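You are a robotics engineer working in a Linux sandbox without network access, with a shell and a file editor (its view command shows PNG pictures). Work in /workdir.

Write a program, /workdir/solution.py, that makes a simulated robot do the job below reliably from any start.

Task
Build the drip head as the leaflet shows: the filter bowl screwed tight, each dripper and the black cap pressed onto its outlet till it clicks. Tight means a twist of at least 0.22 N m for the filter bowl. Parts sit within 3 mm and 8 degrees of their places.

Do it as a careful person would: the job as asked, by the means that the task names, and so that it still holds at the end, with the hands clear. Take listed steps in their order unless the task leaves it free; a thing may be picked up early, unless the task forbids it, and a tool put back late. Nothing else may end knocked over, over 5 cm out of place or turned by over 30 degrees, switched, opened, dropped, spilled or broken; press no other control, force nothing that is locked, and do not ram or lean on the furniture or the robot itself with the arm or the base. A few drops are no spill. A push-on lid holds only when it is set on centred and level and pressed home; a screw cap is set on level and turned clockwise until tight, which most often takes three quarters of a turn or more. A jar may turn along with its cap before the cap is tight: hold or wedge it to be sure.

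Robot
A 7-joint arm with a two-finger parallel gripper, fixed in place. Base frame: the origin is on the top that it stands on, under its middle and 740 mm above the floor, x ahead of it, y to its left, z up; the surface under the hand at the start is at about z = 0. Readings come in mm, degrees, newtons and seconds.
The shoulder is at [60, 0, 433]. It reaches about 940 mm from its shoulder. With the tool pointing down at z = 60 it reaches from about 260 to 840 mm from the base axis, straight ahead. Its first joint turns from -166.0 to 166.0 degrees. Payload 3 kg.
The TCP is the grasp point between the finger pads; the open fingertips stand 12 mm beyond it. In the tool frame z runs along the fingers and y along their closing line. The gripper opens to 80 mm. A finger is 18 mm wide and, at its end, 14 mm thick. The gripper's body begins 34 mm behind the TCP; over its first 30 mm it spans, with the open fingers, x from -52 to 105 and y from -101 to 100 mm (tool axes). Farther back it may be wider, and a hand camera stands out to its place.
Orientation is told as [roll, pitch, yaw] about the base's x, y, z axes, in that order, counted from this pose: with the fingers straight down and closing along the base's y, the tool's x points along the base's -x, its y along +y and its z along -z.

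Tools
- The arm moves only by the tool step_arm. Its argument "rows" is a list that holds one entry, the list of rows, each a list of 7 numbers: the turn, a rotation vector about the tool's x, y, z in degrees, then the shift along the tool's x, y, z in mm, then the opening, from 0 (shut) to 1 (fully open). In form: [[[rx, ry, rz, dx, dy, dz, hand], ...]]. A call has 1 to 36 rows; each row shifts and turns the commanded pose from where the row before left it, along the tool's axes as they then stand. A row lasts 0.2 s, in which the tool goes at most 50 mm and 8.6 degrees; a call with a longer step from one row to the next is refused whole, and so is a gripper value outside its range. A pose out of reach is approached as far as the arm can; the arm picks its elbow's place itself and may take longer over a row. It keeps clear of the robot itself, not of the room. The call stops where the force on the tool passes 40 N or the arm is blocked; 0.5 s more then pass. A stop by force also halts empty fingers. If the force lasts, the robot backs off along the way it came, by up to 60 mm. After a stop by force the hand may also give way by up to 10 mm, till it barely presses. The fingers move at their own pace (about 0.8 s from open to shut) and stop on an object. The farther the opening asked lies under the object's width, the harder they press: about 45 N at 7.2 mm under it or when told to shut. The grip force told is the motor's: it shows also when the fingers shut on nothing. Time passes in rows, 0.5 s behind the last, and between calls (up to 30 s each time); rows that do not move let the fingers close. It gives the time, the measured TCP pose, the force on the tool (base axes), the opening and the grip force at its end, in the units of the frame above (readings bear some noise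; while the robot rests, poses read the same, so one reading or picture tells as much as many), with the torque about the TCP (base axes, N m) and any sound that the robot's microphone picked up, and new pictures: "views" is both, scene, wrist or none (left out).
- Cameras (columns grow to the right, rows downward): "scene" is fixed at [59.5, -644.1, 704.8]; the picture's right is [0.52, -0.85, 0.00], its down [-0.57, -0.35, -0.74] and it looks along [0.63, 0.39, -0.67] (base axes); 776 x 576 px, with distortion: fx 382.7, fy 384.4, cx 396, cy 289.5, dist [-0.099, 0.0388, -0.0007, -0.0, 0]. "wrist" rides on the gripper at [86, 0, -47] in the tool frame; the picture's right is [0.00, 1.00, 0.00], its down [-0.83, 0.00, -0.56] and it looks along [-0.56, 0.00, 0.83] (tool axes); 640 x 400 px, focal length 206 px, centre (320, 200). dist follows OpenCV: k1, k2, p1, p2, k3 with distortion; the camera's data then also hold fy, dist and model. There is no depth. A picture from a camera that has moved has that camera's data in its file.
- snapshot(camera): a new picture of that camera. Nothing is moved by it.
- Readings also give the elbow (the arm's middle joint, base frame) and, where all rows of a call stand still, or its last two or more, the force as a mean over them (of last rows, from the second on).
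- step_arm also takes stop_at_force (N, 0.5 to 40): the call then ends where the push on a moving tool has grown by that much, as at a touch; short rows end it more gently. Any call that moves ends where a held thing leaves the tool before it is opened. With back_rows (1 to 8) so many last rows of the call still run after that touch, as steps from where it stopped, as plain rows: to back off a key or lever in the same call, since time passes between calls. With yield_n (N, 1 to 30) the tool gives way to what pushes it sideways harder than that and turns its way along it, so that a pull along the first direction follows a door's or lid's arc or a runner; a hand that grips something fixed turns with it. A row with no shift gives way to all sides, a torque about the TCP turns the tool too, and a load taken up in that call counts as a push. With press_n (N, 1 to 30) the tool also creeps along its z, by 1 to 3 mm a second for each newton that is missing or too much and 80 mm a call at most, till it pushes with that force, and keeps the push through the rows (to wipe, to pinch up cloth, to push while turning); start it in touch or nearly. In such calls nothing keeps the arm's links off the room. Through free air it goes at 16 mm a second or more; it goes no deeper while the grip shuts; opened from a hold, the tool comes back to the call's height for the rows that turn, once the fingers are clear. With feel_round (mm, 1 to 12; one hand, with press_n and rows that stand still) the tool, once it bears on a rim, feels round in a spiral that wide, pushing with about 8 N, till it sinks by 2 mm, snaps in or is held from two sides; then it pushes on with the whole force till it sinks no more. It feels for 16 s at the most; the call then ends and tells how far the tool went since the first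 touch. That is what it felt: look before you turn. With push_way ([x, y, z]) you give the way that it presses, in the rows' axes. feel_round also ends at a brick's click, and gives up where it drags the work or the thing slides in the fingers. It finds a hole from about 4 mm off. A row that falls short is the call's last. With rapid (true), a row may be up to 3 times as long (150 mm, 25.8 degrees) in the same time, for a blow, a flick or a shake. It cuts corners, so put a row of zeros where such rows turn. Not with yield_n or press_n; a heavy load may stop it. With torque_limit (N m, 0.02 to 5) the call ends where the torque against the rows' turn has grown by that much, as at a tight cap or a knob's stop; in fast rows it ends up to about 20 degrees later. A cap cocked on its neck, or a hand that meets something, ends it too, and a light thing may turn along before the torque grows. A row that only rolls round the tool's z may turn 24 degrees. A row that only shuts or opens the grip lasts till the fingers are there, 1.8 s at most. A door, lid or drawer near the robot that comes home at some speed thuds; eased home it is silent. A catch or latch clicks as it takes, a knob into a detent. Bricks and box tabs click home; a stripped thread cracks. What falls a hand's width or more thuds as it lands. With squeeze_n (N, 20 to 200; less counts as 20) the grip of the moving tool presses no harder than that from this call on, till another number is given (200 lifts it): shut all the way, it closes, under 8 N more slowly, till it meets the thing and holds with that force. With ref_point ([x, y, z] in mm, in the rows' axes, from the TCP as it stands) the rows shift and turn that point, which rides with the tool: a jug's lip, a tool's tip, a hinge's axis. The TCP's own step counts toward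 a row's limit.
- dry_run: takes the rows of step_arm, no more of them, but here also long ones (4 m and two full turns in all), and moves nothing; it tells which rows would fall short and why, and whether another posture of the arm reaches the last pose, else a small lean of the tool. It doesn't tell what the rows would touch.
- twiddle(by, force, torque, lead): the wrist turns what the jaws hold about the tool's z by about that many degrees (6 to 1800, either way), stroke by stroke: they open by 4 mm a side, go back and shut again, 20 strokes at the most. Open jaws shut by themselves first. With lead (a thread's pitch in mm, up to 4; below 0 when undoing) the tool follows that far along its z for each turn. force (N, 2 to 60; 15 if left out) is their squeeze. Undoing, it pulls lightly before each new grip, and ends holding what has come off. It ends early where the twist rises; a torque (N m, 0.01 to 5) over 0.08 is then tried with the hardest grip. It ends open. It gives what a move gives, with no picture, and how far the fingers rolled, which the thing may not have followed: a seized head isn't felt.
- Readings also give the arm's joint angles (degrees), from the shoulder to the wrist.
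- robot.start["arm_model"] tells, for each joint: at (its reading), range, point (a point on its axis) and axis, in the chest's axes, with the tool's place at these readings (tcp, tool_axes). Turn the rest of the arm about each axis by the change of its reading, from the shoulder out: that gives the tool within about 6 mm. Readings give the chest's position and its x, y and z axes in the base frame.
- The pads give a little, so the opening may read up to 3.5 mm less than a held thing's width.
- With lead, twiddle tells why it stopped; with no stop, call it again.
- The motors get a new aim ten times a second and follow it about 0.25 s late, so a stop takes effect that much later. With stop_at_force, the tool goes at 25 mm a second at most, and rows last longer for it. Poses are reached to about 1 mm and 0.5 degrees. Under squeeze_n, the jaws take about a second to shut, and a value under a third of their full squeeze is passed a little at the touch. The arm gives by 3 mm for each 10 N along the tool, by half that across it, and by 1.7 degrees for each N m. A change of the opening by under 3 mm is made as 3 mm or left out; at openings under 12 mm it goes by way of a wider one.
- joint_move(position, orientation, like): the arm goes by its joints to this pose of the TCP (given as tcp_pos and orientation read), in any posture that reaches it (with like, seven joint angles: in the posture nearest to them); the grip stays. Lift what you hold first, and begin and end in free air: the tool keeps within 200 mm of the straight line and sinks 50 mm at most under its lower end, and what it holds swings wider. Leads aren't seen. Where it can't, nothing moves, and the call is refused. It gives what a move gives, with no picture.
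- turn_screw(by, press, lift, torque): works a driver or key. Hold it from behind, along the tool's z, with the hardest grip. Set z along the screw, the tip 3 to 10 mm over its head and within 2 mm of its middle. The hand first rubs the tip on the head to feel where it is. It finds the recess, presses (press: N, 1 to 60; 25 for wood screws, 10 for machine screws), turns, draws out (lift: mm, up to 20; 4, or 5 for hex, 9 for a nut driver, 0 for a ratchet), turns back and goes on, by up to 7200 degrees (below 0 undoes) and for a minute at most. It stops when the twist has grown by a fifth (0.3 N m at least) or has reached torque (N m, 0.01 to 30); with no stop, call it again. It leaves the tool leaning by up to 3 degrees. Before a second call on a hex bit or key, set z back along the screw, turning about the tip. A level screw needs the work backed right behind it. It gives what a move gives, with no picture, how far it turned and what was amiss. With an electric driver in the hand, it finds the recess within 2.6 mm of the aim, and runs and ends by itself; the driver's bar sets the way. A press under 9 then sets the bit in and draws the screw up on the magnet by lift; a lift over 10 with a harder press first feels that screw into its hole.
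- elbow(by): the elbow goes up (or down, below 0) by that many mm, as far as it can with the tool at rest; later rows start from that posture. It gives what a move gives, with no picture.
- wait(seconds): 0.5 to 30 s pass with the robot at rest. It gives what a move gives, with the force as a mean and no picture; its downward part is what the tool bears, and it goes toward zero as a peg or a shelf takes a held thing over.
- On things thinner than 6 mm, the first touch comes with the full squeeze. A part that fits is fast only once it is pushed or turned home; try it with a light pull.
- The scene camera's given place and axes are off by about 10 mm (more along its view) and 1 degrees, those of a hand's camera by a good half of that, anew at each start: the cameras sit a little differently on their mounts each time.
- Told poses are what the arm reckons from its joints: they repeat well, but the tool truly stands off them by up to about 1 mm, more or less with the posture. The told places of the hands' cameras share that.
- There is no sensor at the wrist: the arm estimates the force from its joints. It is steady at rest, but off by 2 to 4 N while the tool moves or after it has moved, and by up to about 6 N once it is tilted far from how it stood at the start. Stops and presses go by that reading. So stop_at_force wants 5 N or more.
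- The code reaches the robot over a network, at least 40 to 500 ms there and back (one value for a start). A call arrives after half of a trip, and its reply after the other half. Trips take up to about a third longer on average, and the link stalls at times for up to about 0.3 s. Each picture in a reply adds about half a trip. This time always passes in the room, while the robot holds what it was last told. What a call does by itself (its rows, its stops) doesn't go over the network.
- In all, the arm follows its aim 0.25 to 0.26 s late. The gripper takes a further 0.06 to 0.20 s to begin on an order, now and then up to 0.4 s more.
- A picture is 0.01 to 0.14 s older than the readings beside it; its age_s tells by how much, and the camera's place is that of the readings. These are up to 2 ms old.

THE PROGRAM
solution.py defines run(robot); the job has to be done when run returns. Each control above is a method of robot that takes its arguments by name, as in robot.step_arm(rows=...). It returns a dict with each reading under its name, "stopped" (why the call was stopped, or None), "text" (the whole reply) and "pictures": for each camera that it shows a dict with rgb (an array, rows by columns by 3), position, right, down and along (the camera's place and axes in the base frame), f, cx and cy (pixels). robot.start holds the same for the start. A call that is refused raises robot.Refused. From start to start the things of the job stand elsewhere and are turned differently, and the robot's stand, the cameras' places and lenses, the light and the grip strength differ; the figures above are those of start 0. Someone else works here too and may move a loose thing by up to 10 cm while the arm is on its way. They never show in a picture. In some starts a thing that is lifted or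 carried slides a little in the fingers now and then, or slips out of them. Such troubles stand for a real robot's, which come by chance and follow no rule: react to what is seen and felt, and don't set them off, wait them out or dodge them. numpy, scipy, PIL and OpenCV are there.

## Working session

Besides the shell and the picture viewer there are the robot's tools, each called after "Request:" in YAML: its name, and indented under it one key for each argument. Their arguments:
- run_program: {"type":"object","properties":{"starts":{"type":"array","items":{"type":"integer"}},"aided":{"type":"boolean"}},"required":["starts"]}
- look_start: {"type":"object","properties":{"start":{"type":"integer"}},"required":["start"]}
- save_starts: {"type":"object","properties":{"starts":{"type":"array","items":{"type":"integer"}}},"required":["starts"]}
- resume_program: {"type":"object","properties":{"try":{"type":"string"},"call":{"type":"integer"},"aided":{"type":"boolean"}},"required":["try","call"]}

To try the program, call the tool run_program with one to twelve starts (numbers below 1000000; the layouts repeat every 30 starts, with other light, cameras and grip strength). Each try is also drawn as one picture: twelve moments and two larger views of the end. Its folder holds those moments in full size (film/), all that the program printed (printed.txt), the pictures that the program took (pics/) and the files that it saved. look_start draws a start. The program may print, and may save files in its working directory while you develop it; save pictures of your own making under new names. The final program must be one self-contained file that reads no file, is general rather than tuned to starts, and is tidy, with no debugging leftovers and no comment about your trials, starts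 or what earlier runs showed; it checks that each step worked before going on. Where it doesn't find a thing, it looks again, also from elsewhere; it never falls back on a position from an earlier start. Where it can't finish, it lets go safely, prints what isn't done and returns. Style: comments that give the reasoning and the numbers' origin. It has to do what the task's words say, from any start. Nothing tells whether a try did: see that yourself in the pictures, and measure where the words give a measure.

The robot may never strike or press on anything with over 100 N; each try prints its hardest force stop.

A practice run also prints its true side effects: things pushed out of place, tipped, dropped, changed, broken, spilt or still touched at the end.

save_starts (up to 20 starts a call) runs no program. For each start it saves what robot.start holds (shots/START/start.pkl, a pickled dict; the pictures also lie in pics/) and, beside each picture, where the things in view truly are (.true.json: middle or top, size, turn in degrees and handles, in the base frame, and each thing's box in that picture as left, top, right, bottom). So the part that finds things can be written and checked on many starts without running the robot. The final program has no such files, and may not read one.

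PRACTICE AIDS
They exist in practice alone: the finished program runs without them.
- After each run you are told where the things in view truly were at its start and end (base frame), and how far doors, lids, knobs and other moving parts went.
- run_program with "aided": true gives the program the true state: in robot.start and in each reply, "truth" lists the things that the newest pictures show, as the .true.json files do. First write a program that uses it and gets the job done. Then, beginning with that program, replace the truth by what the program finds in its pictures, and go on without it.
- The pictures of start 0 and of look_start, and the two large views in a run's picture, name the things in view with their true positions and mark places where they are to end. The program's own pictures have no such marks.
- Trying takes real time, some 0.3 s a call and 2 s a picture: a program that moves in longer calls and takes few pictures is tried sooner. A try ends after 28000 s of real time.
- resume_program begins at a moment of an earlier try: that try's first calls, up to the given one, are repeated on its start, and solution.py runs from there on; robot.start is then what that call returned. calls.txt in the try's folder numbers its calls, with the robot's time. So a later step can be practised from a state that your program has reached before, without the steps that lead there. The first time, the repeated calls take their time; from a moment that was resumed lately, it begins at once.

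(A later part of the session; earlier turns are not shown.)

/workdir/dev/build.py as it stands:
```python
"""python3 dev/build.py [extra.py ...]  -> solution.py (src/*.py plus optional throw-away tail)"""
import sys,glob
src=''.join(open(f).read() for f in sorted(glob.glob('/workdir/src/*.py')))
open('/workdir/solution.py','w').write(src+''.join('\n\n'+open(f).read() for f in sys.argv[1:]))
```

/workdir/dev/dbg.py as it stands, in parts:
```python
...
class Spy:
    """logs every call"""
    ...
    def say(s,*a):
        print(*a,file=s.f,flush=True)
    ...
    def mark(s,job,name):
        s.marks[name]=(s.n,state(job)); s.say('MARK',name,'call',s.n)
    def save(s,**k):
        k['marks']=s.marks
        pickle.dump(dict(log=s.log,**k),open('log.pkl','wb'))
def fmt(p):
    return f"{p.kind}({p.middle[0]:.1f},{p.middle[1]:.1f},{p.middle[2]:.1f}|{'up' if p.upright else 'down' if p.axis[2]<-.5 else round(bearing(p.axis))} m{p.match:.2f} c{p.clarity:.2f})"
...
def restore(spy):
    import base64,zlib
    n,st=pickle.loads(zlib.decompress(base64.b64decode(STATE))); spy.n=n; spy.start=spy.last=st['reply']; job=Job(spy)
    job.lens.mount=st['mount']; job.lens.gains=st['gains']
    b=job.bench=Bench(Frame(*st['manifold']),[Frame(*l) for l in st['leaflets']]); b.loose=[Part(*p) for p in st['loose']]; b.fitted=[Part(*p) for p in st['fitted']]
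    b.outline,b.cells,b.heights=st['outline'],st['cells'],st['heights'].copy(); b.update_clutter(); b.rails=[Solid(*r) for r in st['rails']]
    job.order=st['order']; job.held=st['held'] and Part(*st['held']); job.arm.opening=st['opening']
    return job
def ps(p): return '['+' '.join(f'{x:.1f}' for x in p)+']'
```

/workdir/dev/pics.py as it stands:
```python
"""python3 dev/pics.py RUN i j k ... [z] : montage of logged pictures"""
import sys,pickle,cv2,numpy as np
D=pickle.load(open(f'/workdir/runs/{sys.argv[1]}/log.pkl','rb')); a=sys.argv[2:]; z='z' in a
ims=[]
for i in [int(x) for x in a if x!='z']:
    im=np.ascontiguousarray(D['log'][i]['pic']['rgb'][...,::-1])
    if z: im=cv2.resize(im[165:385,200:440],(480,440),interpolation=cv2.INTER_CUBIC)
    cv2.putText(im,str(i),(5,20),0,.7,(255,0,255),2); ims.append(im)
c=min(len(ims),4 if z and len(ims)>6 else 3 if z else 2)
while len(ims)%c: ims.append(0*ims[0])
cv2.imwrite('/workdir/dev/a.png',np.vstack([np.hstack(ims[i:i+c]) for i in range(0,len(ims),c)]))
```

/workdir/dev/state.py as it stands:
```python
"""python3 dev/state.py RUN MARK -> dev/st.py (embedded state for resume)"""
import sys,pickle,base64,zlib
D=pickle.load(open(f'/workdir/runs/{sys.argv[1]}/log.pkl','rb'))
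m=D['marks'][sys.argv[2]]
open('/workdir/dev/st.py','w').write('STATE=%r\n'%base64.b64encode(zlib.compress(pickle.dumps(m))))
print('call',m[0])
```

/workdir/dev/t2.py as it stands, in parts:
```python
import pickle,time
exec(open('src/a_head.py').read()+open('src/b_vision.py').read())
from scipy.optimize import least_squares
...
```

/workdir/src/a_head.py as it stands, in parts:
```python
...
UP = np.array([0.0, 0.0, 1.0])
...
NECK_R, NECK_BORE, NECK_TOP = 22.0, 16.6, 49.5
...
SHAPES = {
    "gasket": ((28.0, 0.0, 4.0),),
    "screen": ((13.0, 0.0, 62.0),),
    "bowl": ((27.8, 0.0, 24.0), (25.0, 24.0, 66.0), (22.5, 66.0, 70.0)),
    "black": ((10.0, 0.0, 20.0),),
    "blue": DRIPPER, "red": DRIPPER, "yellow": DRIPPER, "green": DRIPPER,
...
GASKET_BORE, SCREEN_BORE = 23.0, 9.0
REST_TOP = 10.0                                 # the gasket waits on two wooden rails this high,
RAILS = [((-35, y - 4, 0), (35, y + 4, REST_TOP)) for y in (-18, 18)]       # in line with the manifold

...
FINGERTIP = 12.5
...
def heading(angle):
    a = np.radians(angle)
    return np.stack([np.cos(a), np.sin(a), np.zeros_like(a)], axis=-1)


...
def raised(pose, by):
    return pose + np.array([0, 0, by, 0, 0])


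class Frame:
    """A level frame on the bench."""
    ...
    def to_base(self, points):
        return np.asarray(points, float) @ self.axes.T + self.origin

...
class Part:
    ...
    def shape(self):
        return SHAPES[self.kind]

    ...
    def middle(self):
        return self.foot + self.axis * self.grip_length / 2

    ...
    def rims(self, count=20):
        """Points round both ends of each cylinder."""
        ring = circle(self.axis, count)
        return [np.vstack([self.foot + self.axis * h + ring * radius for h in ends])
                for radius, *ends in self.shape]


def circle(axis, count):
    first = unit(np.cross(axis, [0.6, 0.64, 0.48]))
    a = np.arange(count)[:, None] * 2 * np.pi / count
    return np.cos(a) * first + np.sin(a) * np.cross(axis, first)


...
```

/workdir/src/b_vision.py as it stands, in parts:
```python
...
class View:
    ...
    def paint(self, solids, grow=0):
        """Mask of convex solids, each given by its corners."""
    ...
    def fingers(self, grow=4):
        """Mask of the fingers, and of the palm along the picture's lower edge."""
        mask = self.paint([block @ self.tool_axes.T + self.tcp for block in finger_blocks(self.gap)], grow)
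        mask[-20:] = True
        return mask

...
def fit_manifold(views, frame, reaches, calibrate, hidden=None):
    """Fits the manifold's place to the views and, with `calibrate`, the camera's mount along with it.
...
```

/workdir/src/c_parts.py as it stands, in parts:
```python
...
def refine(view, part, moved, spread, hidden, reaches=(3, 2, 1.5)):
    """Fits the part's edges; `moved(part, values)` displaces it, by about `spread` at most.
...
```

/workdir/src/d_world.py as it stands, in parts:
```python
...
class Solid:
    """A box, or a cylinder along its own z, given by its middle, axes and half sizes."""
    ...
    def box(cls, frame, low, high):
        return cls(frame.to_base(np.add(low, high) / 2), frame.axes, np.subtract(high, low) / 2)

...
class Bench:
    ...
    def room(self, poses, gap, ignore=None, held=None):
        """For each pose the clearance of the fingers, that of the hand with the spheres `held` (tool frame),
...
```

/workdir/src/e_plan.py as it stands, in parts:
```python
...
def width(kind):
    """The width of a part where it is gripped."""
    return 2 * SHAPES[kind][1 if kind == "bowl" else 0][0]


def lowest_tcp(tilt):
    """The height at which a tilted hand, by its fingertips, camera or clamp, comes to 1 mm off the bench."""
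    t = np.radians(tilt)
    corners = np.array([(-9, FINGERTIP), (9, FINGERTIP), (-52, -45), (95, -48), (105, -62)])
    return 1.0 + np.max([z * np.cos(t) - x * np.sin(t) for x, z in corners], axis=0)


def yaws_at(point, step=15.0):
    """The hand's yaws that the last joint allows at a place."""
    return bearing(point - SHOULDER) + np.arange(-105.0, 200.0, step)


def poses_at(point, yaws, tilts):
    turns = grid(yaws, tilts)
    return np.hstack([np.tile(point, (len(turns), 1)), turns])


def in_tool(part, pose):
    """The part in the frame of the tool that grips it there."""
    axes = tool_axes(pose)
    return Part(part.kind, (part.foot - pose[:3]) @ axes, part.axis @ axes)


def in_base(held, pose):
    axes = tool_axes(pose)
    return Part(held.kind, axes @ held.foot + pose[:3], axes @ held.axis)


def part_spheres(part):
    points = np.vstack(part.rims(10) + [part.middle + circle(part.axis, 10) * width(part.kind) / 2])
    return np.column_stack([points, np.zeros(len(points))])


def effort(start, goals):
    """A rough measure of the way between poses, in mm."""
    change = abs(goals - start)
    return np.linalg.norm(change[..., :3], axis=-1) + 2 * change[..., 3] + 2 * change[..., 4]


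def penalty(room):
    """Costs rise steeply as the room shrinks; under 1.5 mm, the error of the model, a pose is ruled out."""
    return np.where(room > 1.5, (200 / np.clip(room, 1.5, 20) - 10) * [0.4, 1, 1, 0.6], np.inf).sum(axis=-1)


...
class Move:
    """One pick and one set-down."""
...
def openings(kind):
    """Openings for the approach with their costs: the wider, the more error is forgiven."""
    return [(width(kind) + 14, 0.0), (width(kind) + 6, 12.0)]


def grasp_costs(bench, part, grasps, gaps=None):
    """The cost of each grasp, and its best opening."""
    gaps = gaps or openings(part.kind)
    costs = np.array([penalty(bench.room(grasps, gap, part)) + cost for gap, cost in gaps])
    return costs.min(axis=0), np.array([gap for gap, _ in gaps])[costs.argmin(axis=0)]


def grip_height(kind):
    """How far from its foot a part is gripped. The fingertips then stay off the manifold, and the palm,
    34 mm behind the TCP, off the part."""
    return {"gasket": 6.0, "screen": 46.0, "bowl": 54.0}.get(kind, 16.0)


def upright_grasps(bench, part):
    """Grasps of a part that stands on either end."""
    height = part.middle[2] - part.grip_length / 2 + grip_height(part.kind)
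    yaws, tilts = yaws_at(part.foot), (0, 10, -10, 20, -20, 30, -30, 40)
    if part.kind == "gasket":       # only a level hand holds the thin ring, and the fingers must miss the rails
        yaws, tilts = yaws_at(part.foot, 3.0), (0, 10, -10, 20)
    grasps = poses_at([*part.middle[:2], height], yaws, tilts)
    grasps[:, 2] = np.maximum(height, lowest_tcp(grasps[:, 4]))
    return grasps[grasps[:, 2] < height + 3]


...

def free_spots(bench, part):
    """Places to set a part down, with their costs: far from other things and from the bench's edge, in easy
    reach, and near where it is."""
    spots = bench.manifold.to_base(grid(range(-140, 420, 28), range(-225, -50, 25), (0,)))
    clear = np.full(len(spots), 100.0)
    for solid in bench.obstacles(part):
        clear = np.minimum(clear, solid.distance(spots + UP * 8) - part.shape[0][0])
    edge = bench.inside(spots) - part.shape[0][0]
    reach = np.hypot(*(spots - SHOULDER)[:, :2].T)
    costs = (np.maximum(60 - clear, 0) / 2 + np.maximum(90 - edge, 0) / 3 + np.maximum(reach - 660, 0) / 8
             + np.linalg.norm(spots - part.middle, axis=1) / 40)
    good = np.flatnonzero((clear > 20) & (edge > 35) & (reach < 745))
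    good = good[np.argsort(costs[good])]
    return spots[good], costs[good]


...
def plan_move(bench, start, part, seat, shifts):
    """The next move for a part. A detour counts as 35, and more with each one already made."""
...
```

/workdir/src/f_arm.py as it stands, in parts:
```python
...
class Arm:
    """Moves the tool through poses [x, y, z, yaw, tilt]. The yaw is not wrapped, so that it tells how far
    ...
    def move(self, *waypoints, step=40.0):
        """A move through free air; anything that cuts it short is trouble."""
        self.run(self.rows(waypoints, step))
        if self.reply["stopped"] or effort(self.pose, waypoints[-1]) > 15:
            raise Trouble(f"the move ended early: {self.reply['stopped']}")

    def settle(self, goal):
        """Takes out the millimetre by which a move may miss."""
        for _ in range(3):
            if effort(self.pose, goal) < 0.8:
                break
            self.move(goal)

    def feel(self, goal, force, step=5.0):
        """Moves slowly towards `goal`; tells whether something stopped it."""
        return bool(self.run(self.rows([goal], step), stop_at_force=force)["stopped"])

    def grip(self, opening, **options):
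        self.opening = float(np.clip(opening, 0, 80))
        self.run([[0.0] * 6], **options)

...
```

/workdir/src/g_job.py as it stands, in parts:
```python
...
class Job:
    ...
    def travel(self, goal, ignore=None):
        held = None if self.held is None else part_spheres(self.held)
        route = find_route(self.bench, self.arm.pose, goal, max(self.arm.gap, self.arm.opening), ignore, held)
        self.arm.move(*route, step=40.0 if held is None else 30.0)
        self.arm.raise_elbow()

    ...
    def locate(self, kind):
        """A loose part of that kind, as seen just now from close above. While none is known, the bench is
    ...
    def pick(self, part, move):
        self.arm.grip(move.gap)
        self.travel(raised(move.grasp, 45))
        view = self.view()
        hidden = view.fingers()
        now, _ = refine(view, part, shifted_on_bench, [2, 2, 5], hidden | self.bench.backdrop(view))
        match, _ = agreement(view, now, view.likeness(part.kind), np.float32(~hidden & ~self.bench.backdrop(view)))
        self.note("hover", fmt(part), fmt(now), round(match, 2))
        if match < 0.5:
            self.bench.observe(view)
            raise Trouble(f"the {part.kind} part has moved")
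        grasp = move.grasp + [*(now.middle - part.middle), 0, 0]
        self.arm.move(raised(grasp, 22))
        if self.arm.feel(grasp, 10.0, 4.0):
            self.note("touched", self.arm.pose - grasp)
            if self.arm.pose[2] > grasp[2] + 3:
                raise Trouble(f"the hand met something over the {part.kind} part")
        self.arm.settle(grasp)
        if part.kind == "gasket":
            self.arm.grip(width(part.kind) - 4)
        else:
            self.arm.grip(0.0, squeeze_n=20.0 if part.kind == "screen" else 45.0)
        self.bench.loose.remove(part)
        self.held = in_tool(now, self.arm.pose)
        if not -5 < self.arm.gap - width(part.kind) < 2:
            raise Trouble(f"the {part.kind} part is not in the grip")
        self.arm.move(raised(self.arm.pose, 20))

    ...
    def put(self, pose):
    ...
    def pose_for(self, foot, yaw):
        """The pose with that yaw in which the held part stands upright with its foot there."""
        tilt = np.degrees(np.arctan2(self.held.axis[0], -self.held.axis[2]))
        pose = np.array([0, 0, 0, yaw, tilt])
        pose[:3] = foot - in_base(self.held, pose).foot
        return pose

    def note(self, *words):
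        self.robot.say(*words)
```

View /workdir/dev/a.png

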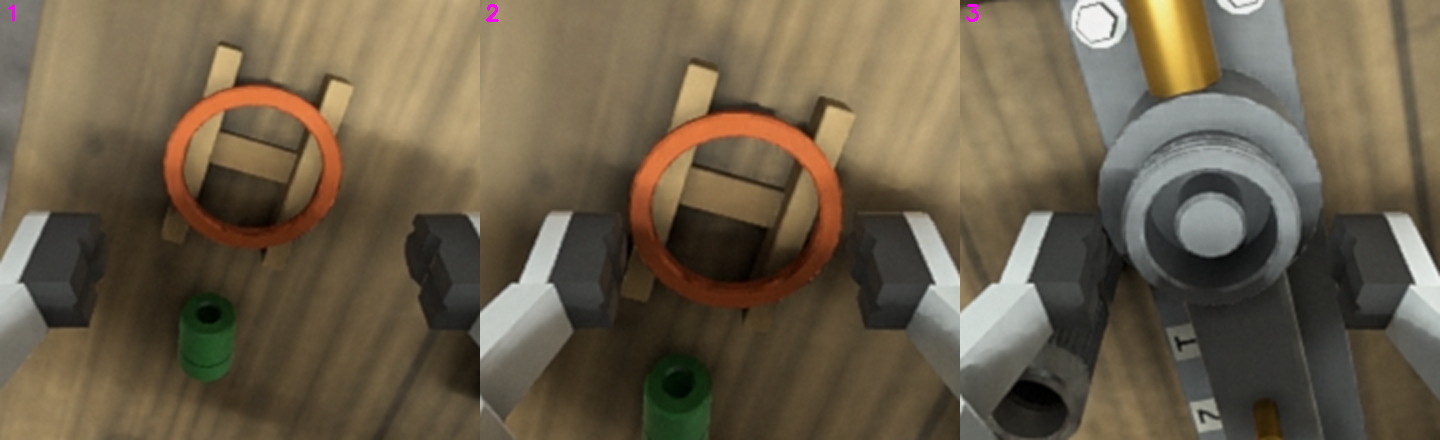

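```bash
cd /workdir; cat > dev/e6.py <<'E'
def run(robot):
    spy=Spy(robot); spy.n=39; arm=Arm(spy); arm.opening=70
    def snap():
        o=spy.snapshot(camera='wrist'); print([t['centre'] for t in o['truth'] if 'gasket' in t['name']],arm.gap,arm.reply['grasp_force'])
    try:
        g=np.array([835.5,-83.3,14.5,94,10.])
        arm.move(raised(g,30)); arm.move(g)
        for o in (50,46,40,32):
            arm.grip(o); arm.run([[0]*6]*3); arm.move(raised(g,15),step=5); snap(); arm.move(g,step=5); arm.grip(66)
        arm.move(raised(g,30))
        w=np.array([*(g[:3]+heading(94.)*25.5),184,10.]); w[2]=21
        arm.grip(14); arm.move(raised(w,25)); arm.settle(raised(w,25)); snap(); arm.feel(w,8.,3.); snap()
        arm.grip(0,squeeze_n=20); snap(); arm.move(raised(w,20),step=10); snap()
    except Exception: print(traceback.format_exc()[-600:])
    spy.save(state=None)
E
python3 dev/build.py dev/dbg.py dev/e6.py
```

```text
(no output)
```

Request:
resume_program:
  try: "012_start2"
  call: 39
  aided: true

```text
start 2: the program ran to its end; ended at 118 s after 11 calls; force stops 1, the hardest at 40 N; side effects: dr gasket is still touched; picture: runs/013_start2/film.png
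truly, at the start (base frame, mm): filter screen middle [686.0, 80.0, 31.0], turned 118.0 degrees; rubber gasket middle [836.0, -84.0, 12.0], turned 94.0 degrees; filter bowl middle [685.0, -44.0, 27.0], turned -1.0 degrees; blue dripper middle [709.0, 319.0, 10.0], turned 10.0 degrees; red dripper middle [775.0, 147.0, 10.0], turned 131.0 degrees; blanking cap middle [836.0, 69.0, 10.0], turned 98.0 degrees; yellow dripper middle [827.0, 133.0, 10.0], turned 119.0 degrees; red dripper middle [765.0, 278.0, 10.0], turned 16.0 degrees; green dripper middle [826.0, -12.0, 10.0], turned -73.0 degrees; leaflet middle [426.0, 86.0, 133.0], turned 74.0 degrees
truly, at the end (base frame, mm): filter screen middle [686.0, 80.0, 31.0], turned 118.0 degrees; rubber gasket middle [801.0, -86.0, 28.0], turned 90.0 degrees; filter bowl middle [685.0, -44.0, 27.0], turned -1.0 degrees; blue dripper middle [709.0, 319.0, 10.0], turned 10.0 degrees; red dripper middle [775.0, 147.0, 10.0], turned 131.0 degrees; blanking cap middle [836.0, 69.0, 10.0], turned 98.0 degrees; yellow dripper middle [827.0, 133.0, 10.0], turned 119.0 degrees; red dripper middle [765.0, 278.0, 10.0], turned 16.0 degrees; green dripper middle [826.0, -12.0, 10.0], turned -73.0 degrees; leaflet middle [426.0, 86.0, 133.0], turned 74.0 degrees
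[[836.0, -83.0, 12.0]] 50.4 1.3
Traceback (most recent call last):
  File "solution.py", line 1540, in run
    arm.grip(o); arm.run([[0]*6]*3); arm.move(raised(g,15),step=5); snap(); arm.move(g,step=5); arm.grip(66)
                                     ~~~~~~~~^^^^^^^^^^^^^^^^^^^^^
  File "solution.py", line 1293, in move
    raise Trouble(f"the move ended early: {self.reply['stopped']}")
<run_path>.Trouble: the move ended early: stopped in row 1: the force on the tool passed its limit at 40 N (the readings are from after the stop); the commanded pose is now the measured one
```

```bash
cd /workdir; cut -c1-330 runs/013_start2/log.txt
```

```text
#40 step_arm 4  t101.8 [835.1, -83.2, 44.3] [0.1, 10.3, 93.9] F [0.4, 0.1, 0.2] T [0.1, 0.06, -0.11] gap 69.9 0.0 q [-1, 81, -8, 44, -3, 54, -94] 
#41 step_arm 1  t103.1 [835.8, -82.9, 16.7] [0.0, 10.0, 94.1] F [0.2, 0.4, -0.1] T [0.13, -0.02, -0.16] gap 69.9 0.0 q [-2, 92, -8, 27, -3, 59, -94] 
#42 step_arm 1  t104.7 [834.9, -83.8, 15.2] [0.1, 10.0, 94.1] F [-0.1, 0.2, 0.5] T [0.25, 0.03, -0.14] gap 50.4 0.0 q [-2, 92, -8, 28, -3, 59, -94] mean force: [-0.18, -0.07, 0.69]
#43 step_arm 3  t106.4 [834.9, -83.8, 15.1] [0.1, 10.0, 94.1] F [-0.1, 0.1, 0.4] T [0.25, 0.03, -0.14] gap 50.4 0.7 q [-2, 92, -8, 28, -3, 59, -94] mean force: [-0.19, 0.1, 0.38]
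#44 step_arm 3  t108.2 [836.2, -83.1, 30.3] [0.1, 10.0, 94.1] F [-1.0, -1.7, 0.6] T [0.35, -0.15, -0.15] gap 50.4 1.3 q [0, 86, -9, 38, -1, 56, -95] 
#45 snap 0
#46 step_arm 4  t111.0 [838.2, -82.6, 27.7] [0.3, 9.9, 94.2] F [-4.3, -4.2, 22.3] T [0.57, 0.33, -0.01] gap 51.0 2.6 q [-1, 91, -9, 28, -1, 60, -95] 
#47 step_arm 1  t113.5 [837.7, -82.2, 28.0] [0.6, 9.8, 94.3] F [-0.8, -1.4, 1.2] T [0.27, -0.14, -0.03] gap 66.0 0.0 q [-1, 91, -9, 29, -1, 60, -95] mean force: [-0.95, -1.37, 1.49]
#48 step_arm 1  t115.1 [837.9, -82.2, 28.4] [0.5, 9.8, 94.2] F [-0.3, -1.6, 2.4] T [0.33, -0.17, -0.01] gap 46.2 0.0 q [-1, 91, -9, 29, -1, 60, -95] mean force: [-0.57, -1.47, 1.86]
#49 step_arm 3  t116.7 [837.8, -82.2, 28.4] [0.5, 9.8, 94.2] F [-0.2, -1.6, 2.6] T [0.34, -0.16, -0.01] gap 46.2 0.5 q [-1, 91, -9, 29, -1, 60, -95] mean force: [-0.25, -1.56, 2.6]
#50 step_arm 1  t118.2 [834.3, -83.8, 21.3] [-0.1, 10.0, 93.7] F [4.9, 1.0, 0.8] T [0.2, -0.18, -0.1] gap 47.1 3.5 q [-1, 87, -9, 37, -1, 55, -94] stops so far: 1, the hardest at 40 N | stopped in row 1: the force on the tool passed its limit at 40 N (the readings are from after the stop); the commanded pose is now the measured 
```

View /workdir/runs/013_start2/film.png

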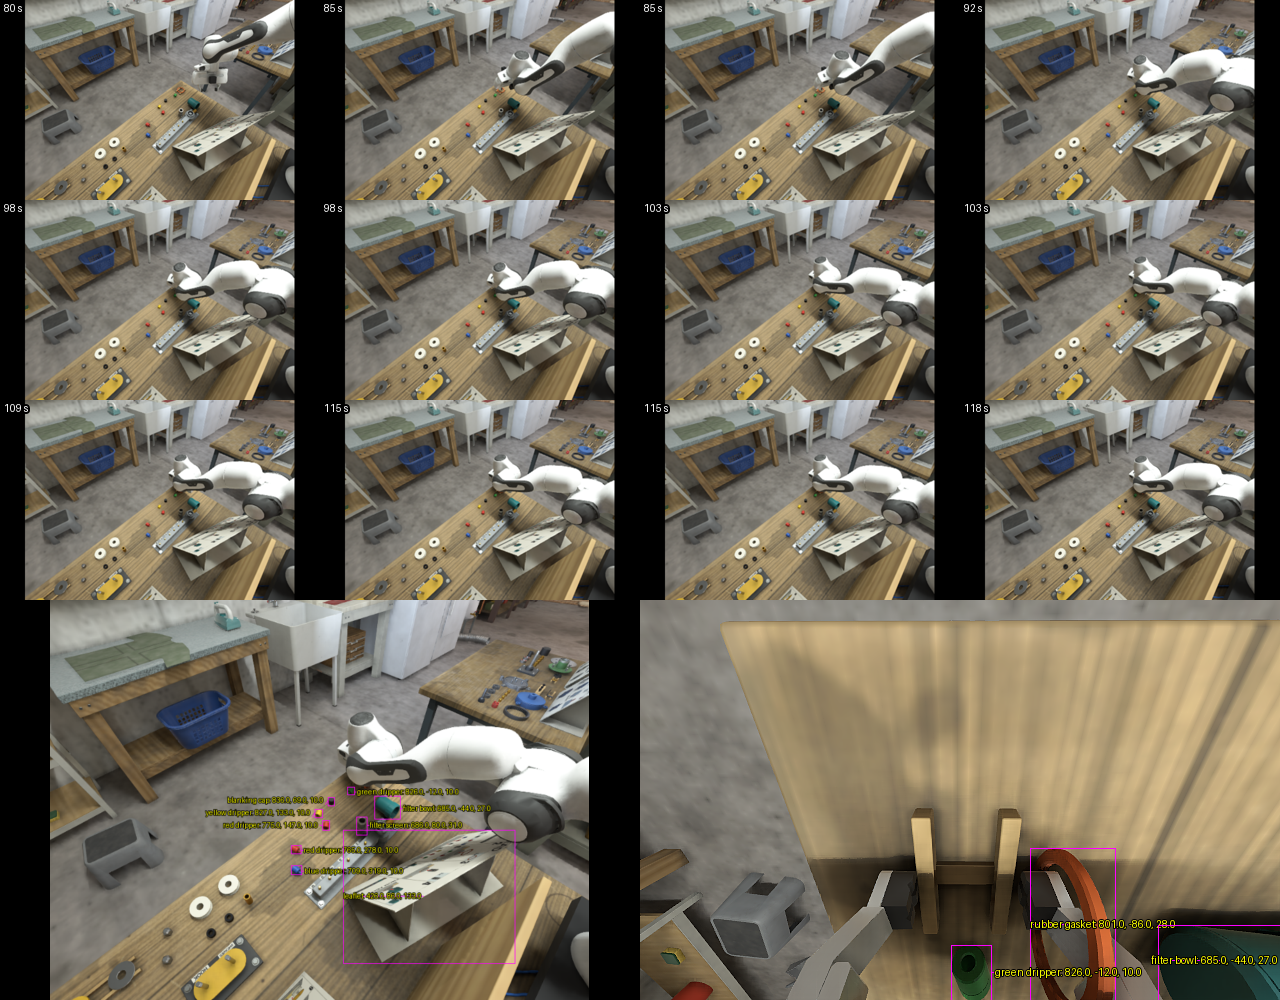

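```bash
cd /workdir; cat > dev/e6.py <<'E'
def run(robot):
    spy=Spy(robot); spy.n=39; arm=Arm(spy); arm.opening=70
    def snap():
        o=spy.snapshot(camera='wrist'); print([t['centre'] for t in o['truth'] if 'gasket' in t['name']],arm.gap,arm.reply['grasp_force'])
        return [t['centre'] for t in o['truth'] if 'gasket' in t['name']][0]
    try:
        g=np.array([835.5,-83.3,15.8,111,20.])
        for o in (44,36):
            arm.grip(o); arm.run([[0]*6]*3); arm.move(raised(g,15),step=5); c=snap()
            if c[2]>16: arm.move(g,step=5); arm.grip(66)
            else: arm.grip(70); arm.feel(g,8.,3.)
        arm.move(raised(g,30)); c=snap()
        w=np.array([*(np.array(c)+heading(94.)*25.5),184,10.]); w[2]=21
        arm.grip(14); arm.move(raised(w,25)); arm.settle(raised(w,25)); snap(); arm.feel(w,8.,3.); snap()
        arm.grip(0,squeeze_n=20); snap(); arm.move(raised(w,20),step=10); snap()
    except Exception: print(traceback.format_exc()[-600:])
    spy.save(state=None)
E
python3 dev/build.py dev/dbg.py dev/e6.py
```

```text
(no output)
```

Request:
resume_program:
  try: "012_start2"
  call: 39
  aided: true

```text
start 2: the program ran to its end; ended at 106 s after 3 calls; force stops 1, the hardest at 42 N; side effects: dr gasket is still touched; picture: runs/014_start2/film.png
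truly, at the start (base frame, mm): filter screen middle [686.0, 80.0, 31.0], turned 118.0 degrees; rubber gasket middle [836.0, -84.0, 12.0], turned 94.0 degrees; filter bowl middle [685.0, -44.0, 27.0], turned -1.0 degrees; blue dripper middle [709.0, 319.0, 10.0], turned 10.0 degrees; red dripper middle [775.0, 147.0, 10.0], turned 131.0 degrees; blanking cap middle [836.0, 69.0, 10.0], turned 98.0 degrees; yellow dripper middle [827.0, 133.0, 10.0], turned 119.0 degrees; red dripper middle [765.0, 278.0, 10.0], turned 16.0 degrees; green dripper middle [826.0, -12.0, 10.0], turned -73.0 degrees; leaflet middle [426.0, 86.0, 133.0], turned 74.0 degrees
truly, at the end (base frame, mm): filter screen middle [686.0, 80.0, 31.0], turned 118.0 degrees; rubber gasket middle [835.0, -84.0, 12.0], turned 94.0 degrees; filter bowl middle [685.0, -44.0, 27.0], turned -1.0 degrees; blue dripper middle [709.0, 319.0, 10.0], turned 10.0 degrees; red dripper middle [775.0, 147.0, 10.0], turned 131.0 degrees; blanking cap middle [836.0, 69.0, 10.0], turned 98.0 degrees; yellow dripper middle [827.0, 133.0, 10.0], turned 119.0 degrees; red dripper middle [765.0, 278.0, 10.0], turned 16.0 degrees; green dripper middle [826.0, -12.0, 10.0], turned -73.0 degrees; leaflet middle [426.0, 86.0, 133.0], turned 74.0 degrees
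Traceback (most recent call last):
  File "solution.py", line 1540, in run
    arm.grip(o); arm.run([[0]*6]*3); arm.move(raised(g,15),step=5); c=snap()
                                     ~~~~~~~~^^^^^^^^^^^^^^^^^^^^^
  File "solution.py", line 1293, in move
    raise Trouble(f"the move ended early: {self.reply['stopped']}")
<run_path>.Trouble: the move ended early: stopped in row 4: the force on the tool passed its limit at 42 N (the readings are from after the stop); the commanded pose is now the measured one
```

```bash
cd /workdir; cut -c1-230 runs/014_start2/log.txt; python3 dev/pics.py 014_start2 0 1 3 4 5 6 z
```

```text
#40 step_arm 1  t102.0 [835.4, -84.2, 15.8] [0.0, 20.3, 110.1] F [-2.4, -1.1, -0.2] T [0.09, 0.06, -0.29] gap 51.6 25.5 q [3, 82, -12, 51, -11, 41, -100] mean force: [0.43, 0.04, -0.48]
#41 step_arm 3  t103.6 [835.4, -84.2, 15.8] [0.1, 20.3, 109.8] F [-1.3, -3.3, -1.5] T [0.37, -0.21, -0.35] gap 51.3 24.2 q [3, 82, -12, 51, -10, 42, -100] mean force: [-1.09, -2.27, -1.01]
#42 step_arm 4  t105.5 [835.5, -84.3, 17.5] [0.5, 20.3, 109.7] F [-0.4, -0.6, -2.3] T [-0.08, -0.13, -0.31] gap 51.0 23.6 q [3, 82, -12, 50, -11, 43, -100] stops so far: 1, the hardest at 42 N | stopped in row 4: the force on the Traceback (most recent call last):
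  File "/workdir/dev/pics.py", line 6, in <module>
    im=np.ascontiguousarray(D['log'][i]['pic']['rgb'][...,::-1])
                            ~~~~~~~~^^^
IndexError: list index out of range
```

View /workdir/dev/a.png

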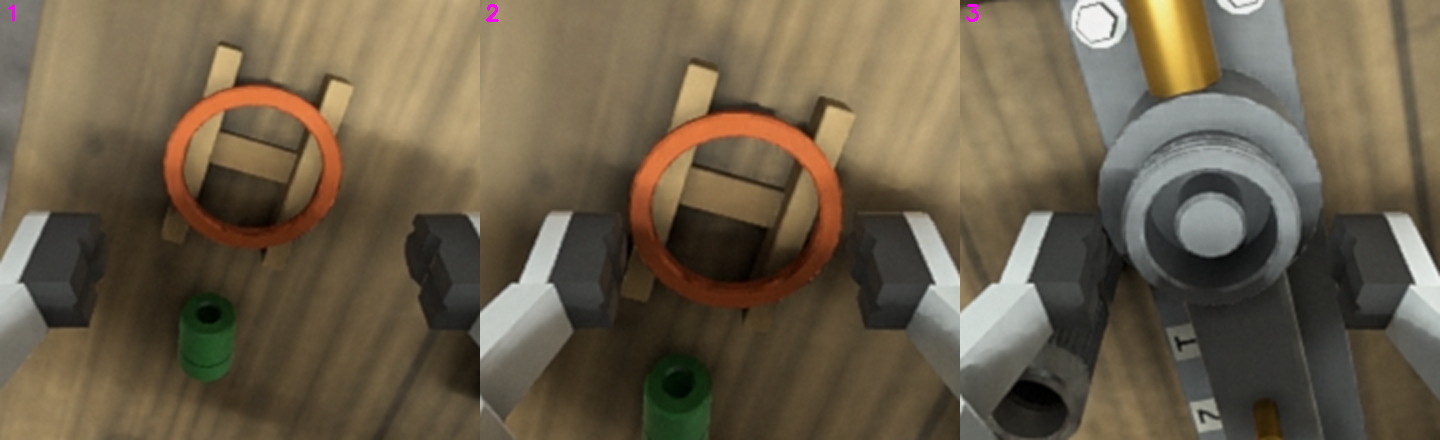

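```bash
cd /workdir; python3 - <<'E'
s=open('dev/e6.py').read()
s=s.replace("g=np.array([835.5,-83.3,15.8,111,20.])","arm.move(raised(arm.pose,30)); g=np.array([835.5,-83.3,14.8,184,10.]); arm.move(raised(g,30)); arm.settle(raised(g,30)); arm.feel(g,8.,3.)")
s=s.replace("arm.move(raised(g,15),step=5); c=snap()","arm.feel(raised(g,15),10.,4); c=snap()")
s=s.replace("(44,36)","(48,38)")
open('dev/e6.py','w').write(s)
E
python3 dev/build.py dev/dbg.py dev/e6.py
```

```text
(no output)
```

Request:
resume_program:
  try: "012_start2"
  call: 39
  aided: true

```text
start 2: the program ran to its end; ended at 147 s after 30 calls; force stops 0; side effects: dr gasket is still touched; picture: runs/015_start2/film.png
truly, at the start (base frame, mm): filter screen middle [686.0, 80.0, 31.0], turned 118.0 degrees; rubber gasket middle [836.0, -84.0, 12.0], turned 94.0 degrees; filter bowl middle [685.0, -44.0, 27.0], turned -1.0 degrees; blue dripper middle [709.0, 319.0, 10.0], turned 10.0 degrees; red dripper middle [775.0, 147.0, 10.0], turned 131.0 degrees; blanking cap middle [836.0, 69.0, 10.0], turned 98.0 degrees; yellow dripper middle [827.0, 133.0, 10.0], turned 119.0 degrees; red dripper middle [765.0, 278.0, 10.0], turned 16.0 degrees; green dripper middle [826.0, -12.0, 10.0], turned -73.0 degrees; leaflet middle [426.0, 86.0, 133.0], turned 74.0 degrees
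truly, at the end (base frame, mm): filter screen middle [686.0, 80.0, 31.0], turned 118.0 degrees; rubber gasket middle [838.0, -84.0, 33.0], turned 97.0 degrees; filter bowl middle [685.0, -44.0, 27.0], turned -1.0 degrees; blue dripper middle [709.0, 319.0, 10.0], turned 10.0 degrees; red dripper middle [775.0, 147.0, 10.0], turned 131.0 degrees; blanking cap middle [836.0, 69.0, 10.0], turned 98.0 degrees; yellow dripper middle [827.0, 133.0, 10.0], turned 119.0 degrees; red dripper middle [765.0, 278.0, 10.0], turned 16.0 degrees; green dripper middle [826.0, -12.0, 10.0], turned -73.0 degrees; leaflet middle [426.0, 86.0, 133.0], turned 74.0 degrees
[[837.0, -85.0, 12.0]] 48.6 2.2
[[837.0, -84.0, 21.0]] 38.4 0.7
[[837.0, -84.0, 12.0]] 65.7 0.0
[[837.0, -84.0, 12.0]] 14.1 0.0
[[837.0, -84.0, 12.0]] 14.1 0.1
[[839.0, -83.0, 12.0]] 6.6 22.9
[[838.0, -84.0, 33.0]] 6.6 22.0
```

```bash
cd /workdir; cut -c1-150 runs/015_start2/log.txt | tail -12; python3 dev/pics.py 015_start2 0 1 3 4 5 6 z
```

```text
#58 step_arm 1  t131.8 [835.4, -82.7, 44.3] [0.1, 9.9, -176.0] F [1.1, 0.6, 0.2] T [-0.03, 0.02, -0.1] gap 14.1 0.1 q [-16, 75, 16, 60, -20, 37, -182]
#59 step_arm 1  t133.2 [835.1, -58.9, 46.1] [-0.1, 10.2, -176.1] F [-0.3, 1.1, 2.7] T [0.06, -0.08, -0.05] gap 14.1 0.1 q [-15, 74, 15, 62, -21, 36, -
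#60 step_arm 1  t134.5 [835.0, -59.3, 46.0] [-0.2, 10.2, -176.2] F [0.5, 0.8, 2.0] T [0.05, 0.04, -0.08] gap 14.1 0.2 q [-15, 74, 16, 62, -21, 36, -18
#61 step_arm 1  t135.7 [836.1, -57.9, 46.8] [0.2, 9.9, -175.6] F [-0.4, -0.9, 1.0] T [0.15, -0.1, -0.1] gap 14.1 0.1 q [-15, 74, 15, 62, -21, 37, -180
#62 step_arm 1  t137.0 [834.4, -59.2, 45.6] [0.2, 9.9, -176.1] F [0.1, 0.2, 1.4] T [0.12, 0.0, -0.13] gap 14.1 0.0 q [-15, 74, 15, 62, -21, 36, -180] 
#63 snap 3
#64 step_arm 9 {'stop_at_force': 8.0} t140.5 [835.8, -58.0, 21.1] [-0.2, 10.2, -176.1] F [0.4, 1.5, 1.4] T [-0.08, 0.19, -0.03] gap 14.1 0.1 q [-14, 7
#65 snap 4
#66 step_arm 1 {'squeeze_n': 20} t143.2 [835.5, -57.9, 20.7] [-0.2, 10.1, -176.1] F [0.0, 1.3, 1.6] T [-0.04, 0.17, -0.03] gap 6.6 22.9 q [-14, 78, 15
#67 snap 5
#68 step_arm 3  t145.6 [835.4, -58.7, 41.8] [0.1, 9.8, -176.1] F [-0.2, -0.1, 0.2] T [0.13, 0.03, -0.15] gap 6.6 22.0 q [-15, 75, 15, 61, -21, 37, -18
#69 snap 6
```

View /workdir/dev/a.png

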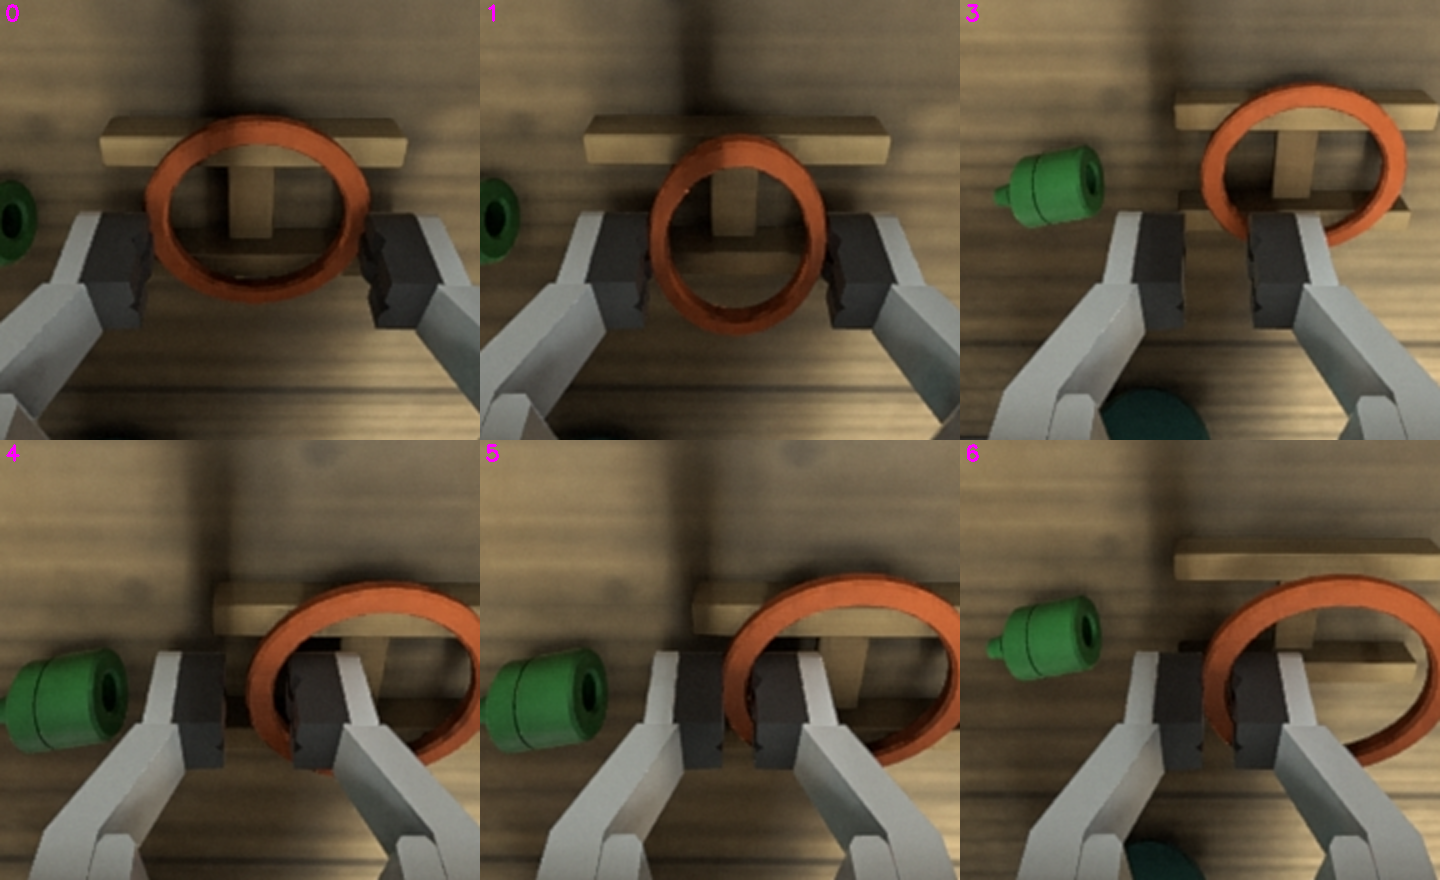

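```bash
cd /workdir; python3 - <<'E'
s=open('src/a_head.py').read()
s=s.replace("""RAILS = [((-35, y - 4, 0), (35, y + 4, REST_TOP)) for y in (-18, 18)]       # in line with the manifold""","""RAILS = [((-35, y - 4, 0), (35, y + 4, REST_TOP)) for y in (-18, 18)] + [((-5, -14, 0), (5, 14, 5))]""")
open('src/a_head.py','w').write(s)
s=open('src/e_plan.py').read()
s=s.replace('"gasket": 6.0','"gasket": FINGERTIP - 1.5')
s=s.replace('''    """The width of a part where it is gripped."""
    return 2 * SHAPES[kind][1 if kind == "bowl" else 0][0]''','''    """The width of a part where it is gripped. The soft gasket stays round only if taken by its wall."""
    radius = SHAPES[kind][1 if kind == "bowl" else 0][0]
    return radius - GASKET_BORE if kind == "gasket" else 2 * radius''')
s=s.replace("circle(part.axis, 10) * width(part.kind) / 2","circle(part.axis, 10) * part.shape[0][0]")
a=s.index("def upright_grasps"); b=s.index("def free_spots")
s=s[:a]+'''def grips_round(kind, point, yaws, tilts):
    """Poses that hold an upright part whose axis passes through `point`."""
    poses = poses_at(point, yaws, tilts)
    if kind == "gasket":
        poses = np.vstack([poses, poses])
        sides = np.repeat([-1, 1], len(poses) // 2)[:, None]
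        poses[:, :3] += sides * heading(poses[:, 3] + 90) * (GASKET_BORE + width(kind) / 2)
    return poses


def upright_grasps(bench, part):
    """Grasps of a part that stands on either end."""
    height = part.middle[2] - part.grip_length / 2 + grip_height(part.kind)
    yaws, tilts = yaws_at(part.foot), (0, 10, -10, 20, -20, 30, -30, 40)
    if part.kind == "gasket":       # the fingers must fit between the rails
        yaws, tilts = yaws_at(part.foot, 5.0), (0, 6, 12, 20)
    grasps = grips_round(part.kind, [*part.middle[:2], height], yaws, tilts)
    grasps[:, 2] = np.maximum(height, lowest_tcp(grasps[:, 4]))
    return grasps[grasps[:, 2] < height + 3]


def plan_mount(bench, start, part, seat):
    """Takes an upright part to its seat, with the one tilt that suits both places best."""
    grasps = upright_grasps(bench, part)
    if part.kind == "bowl":         # it is screwed on about the fingers' axis
        grasps = grasps[grasps[:, 4] == 0]
    costs, gaps = grasp_costs(bench, part, grasps)
    puts = grips_round(part.kind, seat + UP * grip_height(part.kind), yaws_at(seat), np.unique(grasps[:, 4]))
    put_costs = penalty(bench.room(puts, width(part.kind) + 10, part) + [3, 0, 0, 0])
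    put_costs -= np.min(put_costs, initial=1e3)
    sides = [((poses[:, :3] - foot) * heading(poses[:, 3] + 90)).sum(axis=1)
             for poses, foot in ((grasps, part.middle), (puts, seat))]
    alike = (grasps[:, None, 4] == puts[:, 4]) & (abs(sides[0][:, None] - sides[1]) < 1)
    totals = ((costs + effort(start, grasps) / 100 + abs(grasps[:, 4]) * 0.4)[:, None] + put_costs
              + effort(grasps[:, None], puts) / 50 + np.where(alike, 0, np.inf))
    i, j = np.unravel_index(totals.argmin(), totals.shape)
    return Move(grasps[i], gaps[i], puts[j], totals[i, j], mounts=True)


'''+s[b:]
s=s.replace("return [(width(kind) + 14, 0.0), (width(kind) + 6, 12.0)]","return [(width(kind) + (9 if kind == \"gasket\" else 14), 0.0), (width(kind) + 7, 12.0)]")
open('src/e_plan.py','w').write(s)
s=open('src/g_job.py').read()
s=s.replace('''        if part.kind == "gasket":
            self.arm.grip(width(part.kind) - 4)
        else:
            self.arm.grip(0.0, squeeze_n=20.0 if part.kind == "screen" else 45.0)
''','''        self.arm.grip(0.0, squeeze_n=20.0 if part.kind in ("screen", "gasket") else 45.0)
''').replace("width(part.kind) < 2:","width(part.kind) < 3:")
s=s.replace('''    def note(self''','''    def look_at_hold(self):
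        """Fits the held part in a picture: it may have turned or slid between the pads."""
        view = self.view()

        def moved(part, values):
            turn = Rotation.from_rotvec(view.tool_axes @ values[3:], degrees=True)
            return Part(part.kind, view.tcp + turn.apply(part.foot - view.tcp) + view.tool_axes @ values[:3],
                        turn.apply(part.axis))

        spread = [1.5, 0.5, 1.0, 2, 3, 6] if self.held.kind == "gasket" else [1.5, 0.2, 1.5, 0.3, 4, 0.3]
        part, share = refine(view, in_base(self.held, self.arm.pose), moved, spread, view.fingers(2), (6, 4, 2, 1.5))
        self.note("hold", self.held.foot.round(1), self.held.axis.round(3), "->", in_tool(part, self.arm.pose).foot.round(1), in_tool(part, self.arm.pose).axis.round(3), round(share, 2))
        self.held = in_tool(part, self.arm.pose)
        return view

    def note(self''')
open('src/g_job.py','w').write(s)
E
cat > dev/e6.py <<'E'
def run(robot):
    spy=Spy(robot); job=restore(spy); arm=job.arm; m=job.bench.manifold
    job.bench.rails=[Solid.box(Frame(*p.foot[:2],m.yaw),*r) for p in job.bench.loose if p.kind=='gasket' for r in RAILS]
    try:
        part=job.locate('gasket'); mv=plan_move(job.bench,job.arm.pose,part,m.to_base([0,0,NECK_TOP+3]),0)
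        spy.say('PLAN',fmt(part),ps(mv.grasp),mv.gap,ps(mv.put),round(mv.cost),mv.mounts)
        job.pick(part,mv); job.look_at_hold()
        job.travel(job.pose_for(m.to_base([0,0,NECK_TOP+10]),mv.put[3])); v=job.look_at_hold(); spy.mark(job,'gasket_hover')
        m2,n=fit_manifold([v],m,(3,2),False,v.paint(in_base(job.held,arm.pose).rims(),2)); print(m.origin,m2.origin,m.yaw,m2.yaw,n)
        p0=arm.pose[:3].copy(); c=np.zeros(3); A=arm.axes.copy()
        def go(d,n=1,still=0):
            nonlocal c; d=np.array(d,float); c=c+d; arm.run([[0,0,0,*(d@A/n)]]*n+[[0]*6]*still); print(d,n,still,(arm.pose[:3]-p0-c).round(1),arm.pose[3:].round(1))
        go([0,0,0]); go([0,0,0],1,5)
        for still in (0,4):
            for d in ([.5,0,0],[.5,0,0],[-1,0,0],[0,1,0],[0,-.5,0],[0,-.5,0]): go(d,1,still)
        for k in range(2):
            go([0,0,20],1,3); go([0,0,-10],5); go([0,0,-5],3); go([0,0,-5],3); go([0,0,0])
    except Exception: print(traceback.format_exc()[-600:])
    spy.save(state=None)
E
python3 dev/state.py 010_start2 surveyed; python3 dev/build.py dev/dbg.py dev/st.py dev/e6.py
```

```text
call 29
```

Request:
resume_program:
  try: "010_start2"
  call: 29
  aided: true

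```text
start 2: the program ran to its end; ended at 149 s after 39 calls; force stops 0; side effects: dr gasket is still touched; picture: runs/016_start2/film.png
truly, at the start (base frame, mm): filter screen middle [686.0, 80.0, 31.0], turned 118.0 degrees; rubber gasket middle [836.0, -84.0, 12.0], turned 94.0 degrees; filter bowl middle [685.0, -44.0, 27.0], turned -1.0 degrees; blue dripper middle [709.0, 319.0, 10.0], turned 10.0 degrees; red dripper middle [775.0, 147.0, 10.0], turned 131.0 degrees; blanking cap middle [836.0, 69.0, 10.0], turned 98.0 degrees; yellow dripper middle [827.0, 133.0, 10.0], turned 119.0 degrees; red dripper middle [765.0, 278.0, 10.0], turned 16.0 degrees; green dripper middle [826.0, -12.0, 10.0], turned -73.0 degrees; leaflet middle [426.0, 86.0, 133.0], turned 74.0 degrees
truly, at the end (base frame, mm): filter screen middle [686.0, 80.0, 31.0], turned 118.0 degrees; rubber gasket middle [636.0, 49.0, 62.0], turned 95.0 degrees; filter bowl middle [685.0, -44.0, 27.0], turned -1.0 degrees; blue dripper middle [709.0, 319.0, 10.0], turned 10.0 degrees; red dripper middle [775.0, 147.0, 10.0], turned 131.0 degrees; blanking cap middle [836.0, 69.0, 10.0], turned 98.0 degrees; yellow dripper middle [827.0, 133.0, 10.0], turned 119.0 degrees; red dripper middle [765.0, 278.0, 10.0], turned 16.0 degrees; green dripper middle [826.0, -12.0, 10.0], turned -73.0 degrees; leaflet middle [426.0, 86.0, 133.0], turned 74.0 degrees; long axle sleeve middle [728.0, 470.0, 19.0], turned 94.0 degrees
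[6.35601859e+02 4.88073300e+01 4.34535174e-01] [6.35029549e+02 4.78475439e+01 3.00892476e-01] 93.8980479210782 93.71536239116887 123
[0. 0. 0.] 1 0 [-0.3 -0.3 -0.2] [184.8   4.5]
[0. 0. 0.] 1 5 [-0.3 -0.3 -0.2] [184.8   4.5]
[0.5 0.  0. ] 1 0 [-0.8 -0.3 -0.2] [184.8   4.5]
[0.5 0.  0. ] 1 0 [ 0.1 -0.3 -0.1] [184.8   4.5]
[-1.  0.  0.] 1 0 [-0.4 -0.4 -0.2] [184.8   4.5]
[0. 1. 0.] 1 0 [ 0.2 -0.7 -0.3] [184.8   4.5]
[ 0.  -0.5  0. ] 1 0 [ 0.1 -0.2 -0.3] [184.8   4.5]
[ 0.  -0.5  0. ] 1 0 [-0.4 -0.4  0. ] [184.8   4.5]
[0.5 0.  0. ] 1 4 [-0.8 -0.3  0.1] [184.8   4.5]
[0.5 0.  0. ] 1 4 [ 0.  -0.2 -0.4] [184.8   4.5]
[-1.  0.  0.] 1 4 [-0.5 -0.4 -0.4] [184.8   4.5]
[0. 1. 0.] 1 4 [-0.4  0.1 -0.3] [184.8   4.5]
[ 0.  -0.5  0. ] 1 4 [ 0.5  0.1 -0.3] [184.8   4.5]
[ 0.  -0.5  0. ] 1 4 [-0.1 -0.3 -0.3] [184.8   4.5]
[ 0.  0. 20.] 1 3 [-0.2  0.  -0.4] [184.8   4.5]
[  0.   0. -10.] 5 0 [-0.4  0.1 -0.1] [184.8   4.5]
[ 0.  0. -5.] 3 0 [-0.4 -0.1  0. ] [184.8   4.5]
[ 0.  0. -5.] 3 0 [-0.1  0.  -0.1] [184.8   4.5]
[0. 0. 0.] 1 0 [-0.2  0.  -0.2] [184.8   4.5]
[ 0.  0. 20.] 1 3 [-0.1  0.1 -0.7] [184.8   4.5]
[  0.   0. -10.] 5 0 [-0.5 -0.2 -0.2] [184.8   4.5]
[ 0.  0. -5.] 3 0 [-0.6 -0.2  0. ] [184.8   4.5]
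[ 0.  0. -5.] 3 0 [ 0.4 -0.3  0.3] [184.8   4.5]
[0. 0. 0.] 1 0 [ 0.2 -0.3  0.2] [184.8   4.5]
```

```bash
cd /workdir; grep -v '^#' runs/016_start2/log.txt; python3 dev/pics.py 016_start2 1 2 3 z
```

```text
PLAN gasket(835.4,-83.4,12.0|up m0.87 c1.00) [833.7 -58.0 21.0 183.9 6.0] 14.0 [633.4 74.2 63.9 184.8 6.0] 46 True
hover gasket(835.4,-83.4,12.0|up m0.87 c1.00) gasket(834.7,-83.4,12.0|up m1.00 c0.00) 0.79
hold [-1.3 25.2 11.7] [ 0.108  0.    -0.994] -> [-1.2 25.5 11.3] [ 0.078  0.009 -0.997] 0.65
hold [-1.2 25.5 11.3] [ 0.078  0.009 -0.997] -> [-2.2 25.1 12. ] [ 0.09   0.029 -0.995] 0.65
MARK gasket_hover call 44
```

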